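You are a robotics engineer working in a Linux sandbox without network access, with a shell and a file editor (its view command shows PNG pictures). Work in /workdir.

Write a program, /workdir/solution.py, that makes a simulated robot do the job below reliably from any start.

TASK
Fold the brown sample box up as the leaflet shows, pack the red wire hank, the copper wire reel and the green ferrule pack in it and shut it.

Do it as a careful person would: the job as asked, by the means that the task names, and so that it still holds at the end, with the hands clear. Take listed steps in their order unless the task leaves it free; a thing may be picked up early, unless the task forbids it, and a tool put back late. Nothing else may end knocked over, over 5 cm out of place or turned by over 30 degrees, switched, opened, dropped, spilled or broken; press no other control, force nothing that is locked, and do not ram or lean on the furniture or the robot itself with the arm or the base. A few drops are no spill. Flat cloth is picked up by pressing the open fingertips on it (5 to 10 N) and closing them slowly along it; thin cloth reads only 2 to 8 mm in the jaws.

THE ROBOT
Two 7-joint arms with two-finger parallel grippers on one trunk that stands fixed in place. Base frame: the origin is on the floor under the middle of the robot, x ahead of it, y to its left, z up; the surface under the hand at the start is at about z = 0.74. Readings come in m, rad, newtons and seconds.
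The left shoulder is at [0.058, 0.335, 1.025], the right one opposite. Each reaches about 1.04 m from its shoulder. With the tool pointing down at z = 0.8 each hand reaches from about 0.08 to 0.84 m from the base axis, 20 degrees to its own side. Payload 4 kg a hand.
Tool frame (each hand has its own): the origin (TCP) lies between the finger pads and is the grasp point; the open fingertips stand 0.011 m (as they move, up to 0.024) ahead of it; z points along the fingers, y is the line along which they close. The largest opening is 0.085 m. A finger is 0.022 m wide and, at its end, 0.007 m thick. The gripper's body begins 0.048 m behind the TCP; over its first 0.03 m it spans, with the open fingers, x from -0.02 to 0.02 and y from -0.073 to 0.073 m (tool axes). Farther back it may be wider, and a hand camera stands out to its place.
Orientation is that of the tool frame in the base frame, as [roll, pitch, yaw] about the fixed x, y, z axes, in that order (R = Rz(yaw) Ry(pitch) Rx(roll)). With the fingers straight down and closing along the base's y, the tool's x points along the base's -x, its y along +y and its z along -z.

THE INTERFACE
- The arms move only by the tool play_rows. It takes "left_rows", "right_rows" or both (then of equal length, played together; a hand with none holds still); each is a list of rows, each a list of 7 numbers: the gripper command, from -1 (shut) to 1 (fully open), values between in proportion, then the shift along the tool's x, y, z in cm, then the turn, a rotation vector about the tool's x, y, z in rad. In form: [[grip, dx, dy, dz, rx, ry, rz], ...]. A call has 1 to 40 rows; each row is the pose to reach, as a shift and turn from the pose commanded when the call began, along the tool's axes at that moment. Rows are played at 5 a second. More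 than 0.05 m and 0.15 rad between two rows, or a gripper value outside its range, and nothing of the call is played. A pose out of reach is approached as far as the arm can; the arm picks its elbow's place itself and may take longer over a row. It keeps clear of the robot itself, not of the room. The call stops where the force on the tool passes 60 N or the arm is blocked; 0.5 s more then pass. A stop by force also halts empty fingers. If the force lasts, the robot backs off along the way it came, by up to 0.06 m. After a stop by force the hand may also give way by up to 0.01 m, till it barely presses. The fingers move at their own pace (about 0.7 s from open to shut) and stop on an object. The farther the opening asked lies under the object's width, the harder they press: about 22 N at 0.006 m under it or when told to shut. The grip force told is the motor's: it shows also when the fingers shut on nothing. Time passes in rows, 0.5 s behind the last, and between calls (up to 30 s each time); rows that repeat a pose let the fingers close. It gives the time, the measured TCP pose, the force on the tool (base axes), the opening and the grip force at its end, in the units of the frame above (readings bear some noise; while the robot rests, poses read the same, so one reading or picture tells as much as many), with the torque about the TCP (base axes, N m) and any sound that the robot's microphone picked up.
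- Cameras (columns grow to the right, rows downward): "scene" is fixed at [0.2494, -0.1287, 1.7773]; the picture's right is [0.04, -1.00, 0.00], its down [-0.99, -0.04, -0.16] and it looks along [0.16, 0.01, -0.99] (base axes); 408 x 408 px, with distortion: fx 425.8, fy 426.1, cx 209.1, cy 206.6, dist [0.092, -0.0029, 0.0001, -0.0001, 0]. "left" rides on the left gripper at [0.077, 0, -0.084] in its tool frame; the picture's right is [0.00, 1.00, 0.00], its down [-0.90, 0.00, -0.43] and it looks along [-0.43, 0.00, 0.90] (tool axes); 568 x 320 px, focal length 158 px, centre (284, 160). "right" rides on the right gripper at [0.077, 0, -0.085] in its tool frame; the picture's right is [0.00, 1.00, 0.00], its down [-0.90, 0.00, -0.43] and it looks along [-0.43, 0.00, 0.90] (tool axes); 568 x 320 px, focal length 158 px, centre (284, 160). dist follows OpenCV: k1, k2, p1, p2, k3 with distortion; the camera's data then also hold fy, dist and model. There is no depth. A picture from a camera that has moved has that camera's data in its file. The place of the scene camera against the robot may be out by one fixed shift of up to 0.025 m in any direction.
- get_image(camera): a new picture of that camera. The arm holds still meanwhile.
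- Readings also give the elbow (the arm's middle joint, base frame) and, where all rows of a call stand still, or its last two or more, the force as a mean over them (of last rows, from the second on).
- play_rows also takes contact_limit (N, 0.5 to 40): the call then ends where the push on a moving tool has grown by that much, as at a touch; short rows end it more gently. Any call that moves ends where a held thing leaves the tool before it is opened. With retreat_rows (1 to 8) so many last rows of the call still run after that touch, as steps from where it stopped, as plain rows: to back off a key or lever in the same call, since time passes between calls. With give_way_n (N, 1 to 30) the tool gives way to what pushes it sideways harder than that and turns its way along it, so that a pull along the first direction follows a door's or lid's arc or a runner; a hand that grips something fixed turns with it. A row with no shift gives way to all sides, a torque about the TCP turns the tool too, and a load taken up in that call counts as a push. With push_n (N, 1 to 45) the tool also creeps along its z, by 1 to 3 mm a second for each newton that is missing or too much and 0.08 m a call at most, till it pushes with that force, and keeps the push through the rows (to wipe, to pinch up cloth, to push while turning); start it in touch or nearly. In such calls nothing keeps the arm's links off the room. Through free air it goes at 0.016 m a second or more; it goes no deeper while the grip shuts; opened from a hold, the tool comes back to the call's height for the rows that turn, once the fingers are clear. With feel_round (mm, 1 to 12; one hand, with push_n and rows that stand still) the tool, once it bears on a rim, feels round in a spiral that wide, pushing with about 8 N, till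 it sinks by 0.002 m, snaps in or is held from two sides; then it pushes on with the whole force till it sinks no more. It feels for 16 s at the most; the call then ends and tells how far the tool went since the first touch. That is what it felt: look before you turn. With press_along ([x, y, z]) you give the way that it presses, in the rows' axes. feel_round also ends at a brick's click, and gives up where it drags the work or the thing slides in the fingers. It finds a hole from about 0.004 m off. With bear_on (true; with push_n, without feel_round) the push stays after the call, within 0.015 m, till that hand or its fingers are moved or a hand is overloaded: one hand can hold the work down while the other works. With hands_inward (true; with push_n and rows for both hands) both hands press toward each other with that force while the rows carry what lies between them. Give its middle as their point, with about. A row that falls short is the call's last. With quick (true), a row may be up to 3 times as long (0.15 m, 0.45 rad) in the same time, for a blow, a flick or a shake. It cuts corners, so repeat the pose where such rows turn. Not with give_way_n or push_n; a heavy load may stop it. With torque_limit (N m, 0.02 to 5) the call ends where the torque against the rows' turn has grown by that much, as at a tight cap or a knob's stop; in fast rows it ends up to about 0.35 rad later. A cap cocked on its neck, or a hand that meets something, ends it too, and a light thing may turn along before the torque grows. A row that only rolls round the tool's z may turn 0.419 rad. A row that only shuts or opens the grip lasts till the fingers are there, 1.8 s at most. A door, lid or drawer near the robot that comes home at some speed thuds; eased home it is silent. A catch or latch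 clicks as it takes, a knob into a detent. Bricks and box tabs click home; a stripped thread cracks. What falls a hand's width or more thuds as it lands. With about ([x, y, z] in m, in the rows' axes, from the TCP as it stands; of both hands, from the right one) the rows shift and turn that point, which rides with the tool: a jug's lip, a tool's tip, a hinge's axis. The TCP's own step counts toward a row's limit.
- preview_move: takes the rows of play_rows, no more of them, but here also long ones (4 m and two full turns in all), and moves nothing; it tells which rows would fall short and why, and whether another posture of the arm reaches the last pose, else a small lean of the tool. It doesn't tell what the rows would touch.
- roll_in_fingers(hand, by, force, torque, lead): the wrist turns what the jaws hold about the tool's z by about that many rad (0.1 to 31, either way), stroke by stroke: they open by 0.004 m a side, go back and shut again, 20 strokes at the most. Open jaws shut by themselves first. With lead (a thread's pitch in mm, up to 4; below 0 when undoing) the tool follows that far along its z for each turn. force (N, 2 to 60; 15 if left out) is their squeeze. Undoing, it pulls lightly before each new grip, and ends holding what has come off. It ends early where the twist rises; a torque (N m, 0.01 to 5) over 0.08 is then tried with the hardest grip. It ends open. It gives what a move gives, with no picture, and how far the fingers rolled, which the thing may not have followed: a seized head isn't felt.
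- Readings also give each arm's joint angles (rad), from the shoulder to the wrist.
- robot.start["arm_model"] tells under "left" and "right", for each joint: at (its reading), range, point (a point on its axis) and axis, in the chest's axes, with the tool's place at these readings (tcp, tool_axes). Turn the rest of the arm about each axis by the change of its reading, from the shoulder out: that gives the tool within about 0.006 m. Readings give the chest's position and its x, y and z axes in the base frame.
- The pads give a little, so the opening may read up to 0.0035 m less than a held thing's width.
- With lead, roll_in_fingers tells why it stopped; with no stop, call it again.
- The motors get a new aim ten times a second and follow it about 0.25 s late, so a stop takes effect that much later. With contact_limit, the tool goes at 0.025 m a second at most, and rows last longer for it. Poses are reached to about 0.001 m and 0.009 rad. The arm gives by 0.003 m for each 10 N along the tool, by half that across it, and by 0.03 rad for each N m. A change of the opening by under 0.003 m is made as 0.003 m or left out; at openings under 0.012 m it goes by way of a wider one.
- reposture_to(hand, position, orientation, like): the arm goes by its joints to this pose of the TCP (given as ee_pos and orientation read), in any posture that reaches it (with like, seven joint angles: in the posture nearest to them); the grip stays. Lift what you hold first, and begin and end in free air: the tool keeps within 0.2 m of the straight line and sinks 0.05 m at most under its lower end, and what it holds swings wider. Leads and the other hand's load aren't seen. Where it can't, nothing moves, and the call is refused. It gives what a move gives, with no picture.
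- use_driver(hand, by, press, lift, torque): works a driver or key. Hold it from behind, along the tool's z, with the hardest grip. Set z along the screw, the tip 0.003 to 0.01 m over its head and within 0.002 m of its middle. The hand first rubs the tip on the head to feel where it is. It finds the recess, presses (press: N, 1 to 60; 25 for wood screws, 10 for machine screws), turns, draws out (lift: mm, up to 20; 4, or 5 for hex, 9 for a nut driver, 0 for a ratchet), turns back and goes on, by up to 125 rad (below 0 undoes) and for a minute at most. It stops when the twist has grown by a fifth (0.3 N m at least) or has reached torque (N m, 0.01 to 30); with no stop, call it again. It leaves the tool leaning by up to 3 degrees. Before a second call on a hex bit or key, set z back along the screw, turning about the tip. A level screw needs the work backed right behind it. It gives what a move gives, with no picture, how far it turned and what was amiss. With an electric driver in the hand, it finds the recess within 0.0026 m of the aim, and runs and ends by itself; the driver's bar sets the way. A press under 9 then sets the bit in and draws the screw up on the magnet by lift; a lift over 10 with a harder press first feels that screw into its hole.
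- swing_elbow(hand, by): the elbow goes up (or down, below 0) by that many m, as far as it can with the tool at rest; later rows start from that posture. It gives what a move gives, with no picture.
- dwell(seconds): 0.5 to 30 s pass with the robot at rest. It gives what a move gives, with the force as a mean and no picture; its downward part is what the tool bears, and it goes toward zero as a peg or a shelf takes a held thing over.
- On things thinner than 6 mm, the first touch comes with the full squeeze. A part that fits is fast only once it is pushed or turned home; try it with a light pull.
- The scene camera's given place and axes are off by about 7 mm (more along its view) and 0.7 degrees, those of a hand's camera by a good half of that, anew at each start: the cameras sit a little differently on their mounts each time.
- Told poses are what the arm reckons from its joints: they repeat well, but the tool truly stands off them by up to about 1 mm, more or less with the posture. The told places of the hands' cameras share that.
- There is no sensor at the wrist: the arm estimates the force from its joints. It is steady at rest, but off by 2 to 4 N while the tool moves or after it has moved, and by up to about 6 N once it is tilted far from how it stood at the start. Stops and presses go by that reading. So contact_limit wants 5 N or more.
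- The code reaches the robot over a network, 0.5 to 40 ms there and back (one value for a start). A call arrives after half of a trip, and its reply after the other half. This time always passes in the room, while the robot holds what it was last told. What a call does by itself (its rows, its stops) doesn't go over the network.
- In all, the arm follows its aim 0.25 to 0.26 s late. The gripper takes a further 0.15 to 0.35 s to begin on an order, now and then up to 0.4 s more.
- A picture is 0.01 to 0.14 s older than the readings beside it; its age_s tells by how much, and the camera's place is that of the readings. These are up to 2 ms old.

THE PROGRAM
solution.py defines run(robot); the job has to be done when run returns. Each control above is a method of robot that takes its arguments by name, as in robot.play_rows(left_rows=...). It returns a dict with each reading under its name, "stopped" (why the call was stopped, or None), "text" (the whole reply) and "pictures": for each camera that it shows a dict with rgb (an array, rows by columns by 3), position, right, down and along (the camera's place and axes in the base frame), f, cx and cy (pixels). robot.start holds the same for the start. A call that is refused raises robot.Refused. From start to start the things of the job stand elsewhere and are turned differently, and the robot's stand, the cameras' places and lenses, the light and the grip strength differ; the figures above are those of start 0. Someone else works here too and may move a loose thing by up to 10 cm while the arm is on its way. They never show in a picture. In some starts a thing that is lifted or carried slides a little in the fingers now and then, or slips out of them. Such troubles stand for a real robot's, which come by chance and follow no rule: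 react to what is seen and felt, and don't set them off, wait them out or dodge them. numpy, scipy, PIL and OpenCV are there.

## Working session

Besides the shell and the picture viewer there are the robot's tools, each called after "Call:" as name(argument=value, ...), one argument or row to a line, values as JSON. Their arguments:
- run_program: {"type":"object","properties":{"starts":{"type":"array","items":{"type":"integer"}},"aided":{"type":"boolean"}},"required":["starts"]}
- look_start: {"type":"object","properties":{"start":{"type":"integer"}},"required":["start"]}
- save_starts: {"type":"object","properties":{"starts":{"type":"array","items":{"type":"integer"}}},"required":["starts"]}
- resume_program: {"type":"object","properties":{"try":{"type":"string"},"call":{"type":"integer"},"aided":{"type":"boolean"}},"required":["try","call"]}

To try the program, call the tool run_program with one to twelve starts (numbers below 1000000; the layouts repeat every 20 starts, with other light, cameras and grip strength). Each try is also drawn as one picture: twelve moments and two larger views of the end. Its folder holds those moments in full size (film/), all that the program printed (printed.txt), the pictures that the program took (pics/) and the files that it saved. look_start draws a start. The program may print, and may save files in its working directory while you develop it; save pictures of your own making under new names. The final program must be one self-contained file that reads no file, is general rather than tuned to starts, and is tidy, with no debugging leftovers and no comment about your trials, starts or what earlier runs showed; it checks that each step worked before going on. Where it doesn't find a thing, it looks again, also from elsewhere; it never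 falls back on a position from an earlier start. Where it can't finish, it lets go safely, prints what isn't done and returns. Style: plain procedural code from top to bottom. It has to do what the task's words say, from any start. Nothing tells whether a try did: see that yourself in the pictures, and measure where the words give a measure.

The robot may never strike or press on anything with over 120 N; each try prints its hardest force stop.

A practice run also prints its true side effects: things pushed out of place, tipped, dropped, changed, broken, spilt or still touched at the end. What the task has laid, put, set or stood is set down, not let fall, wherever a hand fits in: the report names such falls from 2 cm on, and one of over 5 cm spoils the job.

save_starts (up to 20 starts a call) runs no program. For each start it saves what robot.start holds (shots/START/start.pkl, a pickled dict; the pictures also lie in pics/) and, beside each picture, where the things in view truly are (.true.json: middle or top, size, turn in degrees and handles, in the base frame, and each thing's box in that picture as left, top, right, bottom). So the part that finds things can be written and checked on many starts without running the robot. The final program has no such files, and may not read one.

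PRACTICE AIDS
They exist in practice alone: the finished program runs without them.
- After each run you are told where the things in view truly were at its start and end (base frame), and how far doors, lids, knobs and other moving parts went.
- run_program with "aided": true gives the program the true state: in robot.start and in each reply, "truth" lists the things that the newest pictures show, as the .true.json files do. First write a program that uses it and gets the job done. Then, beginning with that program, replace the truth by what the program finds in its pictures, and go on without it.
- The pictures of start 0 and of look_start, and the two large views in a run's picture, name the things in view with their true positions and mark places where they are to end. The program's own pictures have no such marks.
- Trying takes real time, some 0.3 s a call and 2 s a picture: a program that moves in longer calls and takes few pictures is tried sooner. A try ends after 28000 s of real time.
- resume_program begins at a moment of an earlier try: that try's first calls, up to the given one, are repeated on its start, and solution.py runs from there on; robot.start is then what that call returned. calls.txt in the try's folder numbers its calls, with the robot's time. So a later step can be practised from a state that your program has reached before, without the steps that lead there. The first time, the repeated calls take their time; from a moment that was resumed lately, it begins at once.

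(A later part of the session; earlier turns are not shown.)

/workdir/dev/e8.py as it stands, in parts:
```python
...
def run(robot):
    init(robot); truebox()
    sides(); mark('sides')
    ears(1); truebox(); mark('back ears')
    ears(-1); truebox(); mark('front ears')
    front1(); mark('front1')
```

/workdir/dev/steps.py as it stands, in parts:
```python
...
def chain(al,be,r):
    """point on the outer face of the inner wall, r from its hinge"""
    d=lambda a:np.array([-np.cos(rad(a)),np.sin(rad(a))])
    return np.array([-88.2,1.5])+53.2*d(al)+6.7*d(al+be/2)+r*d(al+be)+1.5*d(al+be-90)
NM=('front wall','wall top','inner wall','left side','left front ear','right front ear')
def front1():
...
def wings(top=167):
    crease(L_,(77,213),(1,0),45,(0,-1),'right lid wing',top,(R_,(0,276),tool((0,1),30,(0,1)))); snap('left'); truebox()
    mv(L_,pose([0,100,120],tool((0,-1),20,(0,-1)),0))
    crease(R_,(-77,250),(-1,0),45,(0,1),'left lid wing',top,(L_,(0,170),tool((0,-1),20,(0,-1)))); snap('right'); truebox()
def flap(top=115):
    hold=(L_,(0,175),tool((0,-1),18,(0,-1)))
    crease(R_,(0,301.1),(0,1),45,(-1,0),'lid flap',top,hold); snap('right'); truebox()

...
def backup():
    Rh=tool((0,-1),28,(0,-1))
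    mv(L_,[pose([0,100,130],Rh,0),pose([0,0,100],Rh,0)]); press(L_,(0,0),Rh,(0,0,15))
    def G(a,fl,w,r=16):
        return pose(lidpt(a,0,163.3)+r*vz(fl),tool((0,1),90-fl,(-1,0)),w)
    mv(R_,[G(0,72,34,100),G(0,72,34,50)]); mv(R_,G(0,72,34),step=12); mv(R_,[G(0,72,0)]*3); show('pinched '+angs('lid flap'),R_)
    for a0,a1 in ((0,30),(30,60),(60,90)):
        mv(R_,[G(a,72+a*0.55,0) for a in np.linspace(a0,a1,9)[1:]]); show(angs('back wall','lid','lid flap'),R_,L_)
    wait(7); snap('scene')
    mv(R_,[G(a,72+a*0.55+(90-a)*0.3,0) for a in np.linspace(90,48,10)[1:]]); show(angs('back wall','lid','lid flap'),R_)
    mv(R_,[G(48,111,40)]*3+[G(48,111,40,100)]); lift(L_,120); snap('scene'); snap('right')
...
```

View /workdir/v.png

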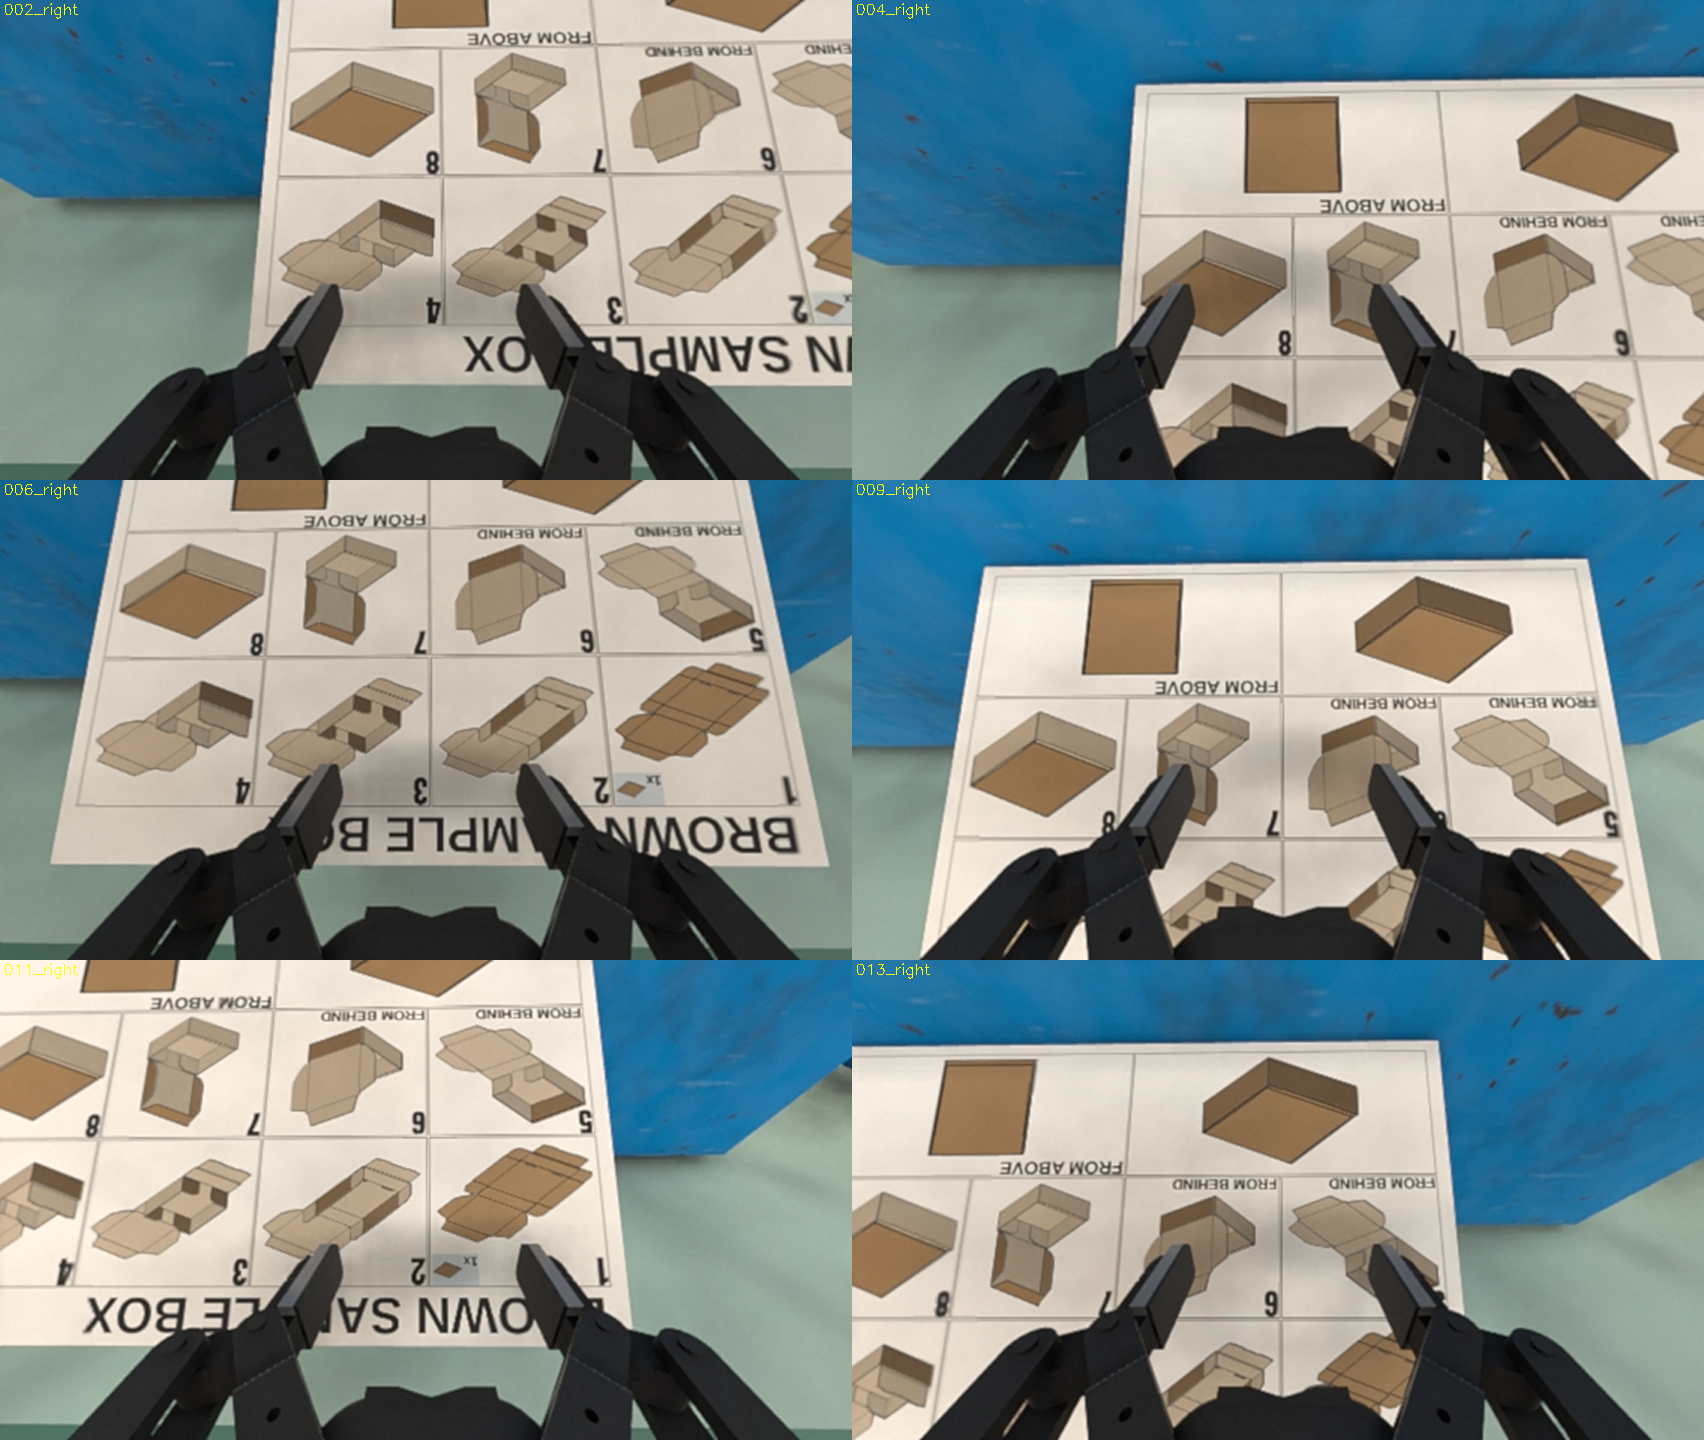

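```bash
cd /workdir; f(){ cat runs/$1*/log.txt | grep -v 'TEXT \["stopped in row .*as was asked' | sed 's/  */ /g;s/front wall/fw/g;s/wall top/wt/g;s/inner wall/iw/g;s/left /L/g;s/right /R/g;s/front ear/fe/g;s/back ear/be/g;s/back wall/bw/g;s/lid wing/wing/g;s/lid flap/flap/g' | cut -c1-$2; }; f 023 170 | head -48; echo; f 037 150; echo; f 038 150 | head -44
```

```text
box [424.9 -63.9] 176.59 6
pressed box [-0. 0. 3.] 177.0 t=38.7 | l tip [ -0.2 -34.4 7.6] cmd [ 3. -37.8 -8.1] F [ 3.1 -1.8 32.1] w 0.0
push Rside=0.1 box [-0. 0. 3.] 177.0 t=40.5 | r tip [102.5 24.7 1.6] cmd [94.8 25. 0.5] F [14.8 -2.5 2. ] w 61.6
top Rside=51.2 box [-2. -0. 3.] 177.0 t=44.3 | r tip [81. 26. 42.5] cmd [73.2 25. 41.5] F [12.9 -0.1 5.6] w 61.6
out Rside=22.2 box [-2. -0. 3.] 177.0
held Rside=157.1 box [-2. -0. 3.] 177.0 t=61.0 | r tip [15.2 23.8 18.1] cmd [14.7 25. 13.6] F [3.7 0.6 8. ] w 60.8
end Rside=92.3 box [-1. -1. 3.] 178.0
 {'Rside': 92.3, 'Rbe': -34.8, 'Rfe': -34.9, 'wt': 0.9} (array([-1., -1., 3.]), 178.0)
box [425.6 -62.4] 177.62 6
pressed box [-0. 1. 3.] 178.0 t=77.1 | l tip [ -0.6 -35.1 7.7] cmd [ 4.2 -37.9 -8.5] F [ 2.1 -1.9 32.7] w 0.0
push Lside=0.1 box [1. 1. 3.] 177.0 t=79.0 | r tip [-102.5 25.5 2.1] cmd [-94.8 25. -0.1] F [-11.8 -2.4 -1. ] w 61.6
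top Lside=55.7 box [1. 1. 3.] 177.0 t=82.7 | r tip [-79.2 25.9 45.6] cmd [-73.2 25. 41.5] F [-6.6 -0.7 2.4] w 61.2
out Lside=22.2 box [1. 1. 3.] 177.0
held Lside=155.1 box [1. 1. 3.] 177.0 t=99.5 | r tip [-17.9 24.5 18.6] cmd [-14.1 25. 11.1] F [-2.4 1.4 9.1] w 61.2
end Lside=90.5 box [1. 1. 3.] 177.0
 {'Lside': 90.5, 'Rside': 92.2, 'Lbe': -27.8, 'Lfe': -27.8, 'Rfe': -34.8, 'wt': 0.9, 'Rbe': -34.8} (array([1., 1., 3.]), 177.0)
box [424.9 -62.6] 177.27 6
 q l [ 0.2 0.5 -0.4 1.8 -1. 0.3 -1.8] [ 0.7 0.8 0.2 2. -0.4 0.8 -1.1]
 q r [ 0.5 0.4 0.2 1.4 -0.3 0.3 -2.3] [ 1.1 0.9 0.3 2.2 -0.1 1.1 -1.6]
===== sides t 103.2
grip Rside=90.1 Rbe=-34.8 box [-1. -1. 3.] 178.0 t=107.2 | l tip [ 80.8 -28.6 27.2] cmd [ 81.5 -30. 28. ] F [ 0.7 -1.1 -1. ] w 3.2
held Rside=90.1 Rbe=159.4 box [-1. -1. 3.] 178.0
rest Rside=90.1 Rbe=94.7 box [-1. -1. 3.] 178.0
grip Lside=89.9 Lbe=-27.8 box [-1. -1. 3.] 178.0 t=129.5 | l tip [-82.4 -29.8 27.3] cmd [-81.5 -30. 28. ] F [ 0.9 -1.2 -1.3] w 2.8
held Lside=89.7 Lbe=152.9 box [-1. -1. 3.] 178.0
rest Lside=89.8 Lbe=90.8 box [-1. -1. 3.] 178.0
 {'Lbe': 90.8, 'Lside': 89.8, 'Lfe': -27.8, 'Rbe': 94.7, 'wt': 0.9, 'Rside': 90.1} (array([-1., -1., 3.]), 178.0)
box [426.3 -61.9] 177.78 6
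 q l [ 0.3 0.5 -0.2 1.5 -0.8 0.4 -1.8] [ 0.8 0.8 0.2 2. -0.5 0.9 -1.3]
 q r [ 0.5 0.3 0.2 1.5 -0.3 0.3 -2.1] [ 0.9 0.8 0.3 2.3 -0.1 1.1 -1.8]
===== bes t 147.9
grip Rside=90.7 Rfe=-34.8 box [1. 0. 3.] 178.0 t=152.1 | r tip [82.2 29.6 30.7] cmd [81.5 30. 28. ] F [ 1.1 -0.2 -0.6] w 2.8
held Rside=90.8 Rfe=156.6 box [1. 0. 3.] 178.0
rest Rside=90.8 Rfe=92.8 box [0. 0. 3.] 177.0
grip Lside=89.2 Lfe=-27.8 box [0. 0. 3.] 177.0 t=173.6 | r tip [-81.1 30.1 28.1] cmd [-81.5 30. 28. ] F [ 2.5 -1. 0. ] w 2.8
held Lside=89.1 Lfe=156.9 box [0. 0. 3.] 177.0
rest Lside=89.1 Lfe=93.0 box [0. 0. 3.] 178.0
 {'Lfe': 93.0, 'Lbe': 90.7, 'Lside': 89.1, 'wt': 0.8, 'Rfe': 92.8, 'Rbe': 94.6, 'Rside': 90.8} (array([0., 0., 3.]), 178.0)
box [425.6 -62.2] 177.62 6
 q l [ 0.6 0.4 0.2 1.3 -0.5 0.5 -2.2] [ 1.2 0.9 0.4 2.1 -0.2 1.1 -1.7]
 q r [ 0.4 0.3 -0.1 1.7 -0.6 0.3 -1.8] [ 0.6 0.7 0.3 2.2 -0.2 0.8 -1.5]
===== fes t 191.2
pressed box [-0. -0. 3.] 178.0 t=204.0 | r tip [ 0.1 20.8 5.4] cmd [ 4.5 22.3 -11.9] F [ 3.3 -0.7 33.1] w 0.0
push fw=0.0 wt=0.8 iw=-0.0 box [-0. -0. 3.] 178.0 t=206.0 | l tip [ 0.6 -167.7 1.7] cmd [ -0. -161.4 0.3] F [-0.6 -9.6 2.1] w 62.0
top fw=-0.1 wt=22.4 iw=35.7 box [-0. -0. 3.] 178.0 t=209.8 | l tip [ 0.8 -143.6 46. ] cmd [ -0. -138.2 44.2] F [ 1.2 -9. 4.8] w 62.0
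out fw=0.4 wt=7.8 iw=14.3 box [-0. -0. 3.] 178.0
 q l [ 0.4 0.5 -0.2 1.6 -0.2 0.5 -1.9] [ 0.8 0.7 0.3 1.9 0. 1. -0.5]
 q r [ 0.3 0.5 -0.1 1.7 -0.7 0.3 -1.6] [ 0.4 0.7 0.1 2.1 -0.5 0.8 -1.3]

box [425.6 -62.2] 177.62 6
pressed box [-0. -0. 3.] 178.0 t=203.9 | r tip [-0.3 42.7 5.7] cmd [ 3.8 44.4 -9.6] F [ 2.4 -0.5 32.2] w 0.0
push 2.2 8.1 10.3 fw=-0.0 wt=0.8 iw=-0.0 box [-0. -0. 3.] 178.0 t=207.0 | l tip [ -0.5 -167. 1.7] cmd [ -0. -159. 0.5] F [ -1. -12.9 1.9] w 62.4
top fw=-0.1 wt=13.1 iw=47.3 box [-0. -0. 3.] 178.0 t=211.2 | l tip [ -0.5 -142.3 45.7] cmd [ -0. -137.1 42.2] F [ 0.4 -9.5 6.4] w 62.0
out fw=0.9 wt=3.0 iw=20.7 box [-0. -0. 3.] 178.0
 q l [ 0.4 0.5 -0.2 1.6 -0.2 0.5 -1.9] [ 0.8 0.7 0.3 1.9 0. 1. -0.5]
 q r [ 0.2 0.5 -0.2 1.7 -0.8 0.3 -1.6] [ 0.4 0.7 0.1 2.1 -0.5 0.8 -1.2]
===== f1 t 214.8
89.4 8.7 31.6 89.1 93.0 92.8 [-0.1 -1.5 -0.5]
49.4 3.1 20.8 89.1 93.0 92.8
 q l [-0.1 0.6 -0.3 1.7 -0.7 0.4 -2. ] [ 0.9 0.7 0.3 2.1 0. 0.9 -0.5]
 q r [ 0.2 0.7 -0.1 2.1 -0.8 0.3 -1.2] [ 0.2 0.7 -0.1 2.1 -0.8 0.3 -1.2]
===== f2 t 230.8
upR90.5 3.0 20.7 89.1 93.0 92.8 [ 0.4 -2.8 -0.1]
top 90.8 50.2 38.7 88.9 99.8 99.8 [-0.2 -4.9 6.8] [ -0.7 -82.1 59.7]
top 90.8 58.1 32.3 88.9 99.9 99.8 [ 0.7 -5. 10.8] [ -0.6 -81.6 58.4]
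top 90.8 61.5 29.2 88.9 99.9 99.8 [ 1.8 -4.3 12.9] [ -0.6 -81.3 58. ]
slid 90.6 69.2 40.3 88.9 94.6 94.5 [-0.9 -1.8 1.8]
88.2 88.1 62.7 89.1 89.5 89.9 [-1.3 2.8 -0.8] [ 0.3 -52. 18.4]
 q l [-0.1 0.6 -0.3 1.6 -0.7 0.4 -2.1] [ 1. 0.8 0.4 2.1 -0.3 0.9 -1. ]
 q r [ 0.2 0.7 -0.1 2.1 -0.8 0.3 -1.2] [ 0.2 0.7 -0.1 2.1 -0.8 0.3 -1.2]
===== ironed t 245.1
88.8 95.5 62.9 89.8 89.6 89.6 [-1.3 1.2 1.6] [ 0. -53.8 7.7]
88.9 95.8 64.4 89.9 89.6 89.6 [-0.9 5.9 -2.1] [ 1. -55.9 9.1] [ 2.2 2. 32.4] box [-0. -2. 3.] 178.0
88.9 95.6 64.7 89.9 89.5 89.6 [-0.6 10.8 -2.8] [ 0.9 -57.2 11.1] [ 2.1 -2.9 31.6] box [-0. -3. 3.] 178.0
88.9 93.3 67.9 89.9 89.5 89.6 [-0.8 13.7 -1.8] [ 1. -59.5 14.3] [ 1.2 -8.7 31.7] box [-0. -3. 3.] 178.0
88.8 87.0 77.1 89.9 89.5 89.6 [-0.5 15.7 -0.8] [ 0.7 -63.1 16.8] [ 0.6 -11.4 30.7] box [-0. -4. 3.] 177.0
88.9 79.0 89.1 89.9 89.5 89.6 [-0.9 18.5 -1.3] [ 1. -66.2 18.9] [ -0.2 -12.8 30.5] box [-0. -4. 3.] 177.0
89.3 71.6 101.9 89.9 89.6 89.6 [-1.7 19.6 -1.7] [ 0.8 -70.4 20.5] [ 0.4 -13.8 30.5] box [-0. -4. 3.] 177.0
89.9 70.8 109.3 89.9 89.6 89.6 [-1.1 20.8 -3.3] [ 1.1 -74.9 22.1] [ -1.1 -15.5 28.3] box [-0. -5. 3.] 177.0
89.9 71.0 109.1 89.9 89.6 89.6 [-1.3 27.3 -6.8] [ 1.3 -75.6 22.1] [ -0.1 -16.9 30.4] box [-0. -6. 3.] 178.0
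eased 89.6 77.7 101.3 89.8 89.6 89.6 [-1.4 -0.5 -1.7] box [-0. -6. 3.] 178.0
89.6 77.7 101.3 89.8 89.6 89.6
 TEXT ['heard: click, click']
90.5 85.8 93.4 89.8 90.0 90.0 [ 1.9 -2.2 12.8] [ 0.1 -75.7 53.5]
 {'wt': 85.9, 'iw': 93.3, 'fw': 89.5, 'Lfe': 89.6, 'Rfe': 89.6, 'Lbe': 90.6, 'Rbe': 94.4, 'Lside': 89.8, 'Rside': 90.6} (array([-0., -6., 3.]), 178.0)
box [425.6 -55.9] 177.62 6
 q l [ 0.9 0.6 0.3 1.6 -0.3 0.8 -2.1] [ 1. 0.8 0.4 1.7 -0.3 0.9 -2. ]
 q r [ 0.1 0.4 -0.2 2. -0.8 0.3 -1.5] [ 0.4 0.7 0.1 2.1 -0.6 0.7 -1.1]
===== front t 266.0

box [425.6 -55.9] 177.62 6
pressed box [-0. 0. 3.] 178.0 t=277.4 | r tip [ 0.5 275.4 7.5] cmd [ 2.5 276. -6.4] F [ 0. -1.2 31.7] w 0.0
push 1.8 8.1 12.9 Rwing=0.1 box [-0. 0. 3.] 178.0 t=280.4 | l tip [ 91. 214.1 1.4] cmd [ 79.2 213. 0.5] F [13.3 -5.7 3.2] w 62.4
top Rwing=49.1 box [-0. 0. 3.] 177.0 t=284.5 | l tip [ 75. 213.9 35. ] cmd [ 63.1 213. 31.9] F [12.9 -3.9 6.7] w 62.4
out Rwing=21.6 box [-0. 0. 3.] 177.0
held Rwing=158.1 box [-0. 0. 3.] 177.0 t=301.3 | l tip [ 17.9 214.4 15.9] cmd [ 18.2 213. 11.8] F [-0.2 1.9 2.3] w 60.8
end Rwing=93.8 box [1. 0. 3.] 177.0
 {'Rwing': 93.8, 'Rbe': 94.4, 'Lbe': 90.5, 'Rside': 90.6, 'Lside': 89.8, 'Rfe': 89.6, 'iw': 93.3} (array([1., 0., 3.]), 177.0)
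box [425.2 -56.5] 177.18 5
pressed box [0. 1. 3.] 177.0 t=320.1 | l tip [ 0.5 171.1 5.6] cmd [ 5.4 165.3 -17.3] F [ 3.9 -4.5 30.7] w 0.0
push 1.6 9.2 11.4 Lwing=2.6 box [-1. 0. 3.] 177.0 t=323.1 | r tip [-89.6 251.4 3.6] cmd [-80.6 250. -0.2] F [-12.8 -0.1 -1. ] w 61.6
top Lwing=55.0 box [-2. 1. 3.] 176.0 t=327.2 | r tip [-70.3 251.4 38.1] cmd [-63.9 250. 33.2] F [-7.9 1.3 4.5] w 61.6
out Lwing=25.0 box [-2. 1. 3.] 176.0
held Lwing=157.9 box [-2. 1. 3.] 176.0 t=344.0 | r tip [-17.4 249.8 15.3] cmd [-18.2 250. 11.8] F [ 1.4 -0.8 2.6] w 60.4
end Lwing=93.7 box [-2. 1. 3.] 176.0
 {'Lwing': 93.7, 'Lbe': 90.5, 'Rbe': 94.4, 'Rwing': 93.8, 'Rside': 90.5, 'Lside': 89.8, 'iw': 93.3} (array([-2., 1., 3.]), 176.0)
box [427.2 -57.7] 176.49 5
 q l [ 0.9 0.6 0.1 0.8 -0.6 0.6 -2.6] [ 1.4 1.2 0.4 1.6 -0.3 1.3 -2. ]
 q r [-0.5 0.4 0. 1.7 -0.8 0.6 -1.5] [ 0.4 0.8 0.4 2.1 -0.3 0.9 -0.4]
===== wings t 348.8
pressed box [0. 0. 3.] 176.0 t=361.4 | l tip [ 0.7 175.2 5.3] cmd [ 5.8 168.6 -17.9] F [ 3. -3.8 28.9] w 0.0
push 1.3 9.7 10.9 flap=0.2 box [0. 0. 3.] 176.0 t=364.4 | r tip [ -0.3 313.8 2. ] cmd [ -0. 305.3 0.5] F [ 3. 16.9 1.5] w 62.4
top flap=56.3 box [0. 0. 3.] 176.0 t=368.5 | r tip [ -0.2 294.3 38.7] cmd [ 0. 288.2 33.6] F [ 2.4 10. 9.6] w 62.0
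out flap=25.3 box [0. 0. 3.] 176.0
held flap=125.5 box [-1. 0. 3.] 176.0 t=385.3 | r tip [ 0.4 253.2 28.8] cmd [ -0. 253. 27.5] F [0. 0. 0.9] w 60.4
end flap=73.7 box [0. 0. 3.] 176.0
 {'flap': 73.7, 'Rwing': 93.8, 'Lwing': 93.7, 'Lbe': 90.5, 'Rbe': 94.4, 'Rside': 90.5, 'Lside': 89.8, 'wt': 85.9, 'iw': 93.3} (array([0., 0., 3.]), 17
box [427.2 -57.9] 176.5 5
 q l [ 1. 0.8 0.2 1.3 -0.6 0.7 -2.1] [ 1. 1. 0.2 1.4 -0.5 0.9 -2. ]
 q r [-0.3 0.4 -0.1 1.8 -0.3 0.3 -1.4] [ 0.3 0.6 0.4 2.2 -0.1 0.9 0.3]
===== flap t 389.3
pressed box [0. 0. 3.] 176.0 t=397.1 | l tip [ 0.1 -0.3 7.6] cmd [ 1.1 -2.4 -0.5] F [ 2.6 -1.4 12.9] w 0.0
pinched flap=71.5 box [0. 0. 3.] 176.0 t=401.6 | r tip [ 0.3 305.9 15.9] cmd [ -0. 306. 16.7] F [ 1. 0.2 -0.3] w 3.2
bw=23.0 lid=9.6 flap=55.5 box [0. 1. 3.] 176.0 t=403.8 | r tip [ 0.8 272.4 125.4] cmd [ 0. 272.6 125.6] F [ 1.2 -3.5 -3.7] w 2.8 | l tip [0.1 0.8 7.6]
bw=54.0 lid=7.8 flap=42.3 box [0. 1. 3.] 176.0 t=405.9 | r tip [ 0.5 189.5 204.5] cmd [ 0. 188.9 204.2] F [ 0.4 -3.2 -7.3] w 3.2 | l tip [-0.1 1.2 8. 
bw=84.6 lid=6.2 flap=30.0 box [-1. 1. 4.] 176.0 t=408.1 | r tip [ -0. 78.9 231.8] cmd [ -0. 76.5 231.3] F [-1.1 -0.9 -7.7] w 3.2 | l tip [-0.3 1. 8. ]
 {'flap': 29.9, 'iw': 93.3, 'fw': 89.5, 'wt': 85.9, 'Rside': 90.5, 'Lside': 89.8, 'Lfe': 89.6, 'bw': 84.8, 'Rbe': 94.3, 'Lbe': 90.5, 'lid': 5.9, 'Lwin
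bw=47.3 lid=1.4 flap=61.3 box [0. 1. 3.] 176.0 t=418.0 | r tip [ -0.1 223.9 177.6] cmd [ -0. 223.8 177.1] F [ 0.7 -5.9 -5.3] w 2.8
 {'wt': 85.9, 'iw': 93.3, 'fw': 89.5, 'flap': 62.1, 'Rside': 90.5, 'Lside': 89.8, 'Lfe': 89.6, 'Rbe': 94.3, 'Lbe': 90.5, 'bw': 36.3, 'Rwing': 93.7} (a
 {'wt': 85.9, 'iw': 93.3, 'fw': 89.5, 'flap': 62.1, 'Rside': 90.5, 'Lside': 89.8, 'Lfe': 89.6, 'Rbe': 94.3, 'Lbe': 90.5, 'bw': 36.3, 'Rwing': 93.7} (a
box [427.2 -58.4] 176.42 6
 q l [ 0.4 0.5 -0.2 1.3 -0.9 0.4 -2.1] [ 1. 0.8 0.2 1.9 -0.5 0.8 -1.2]
 q r [-0.6 0.3 -0.2 1.4 -0.4 0.5 -0.9] [0.8 0.7 0. 2.1 0.4 1.6 0.6]
===== back t 421.1
```

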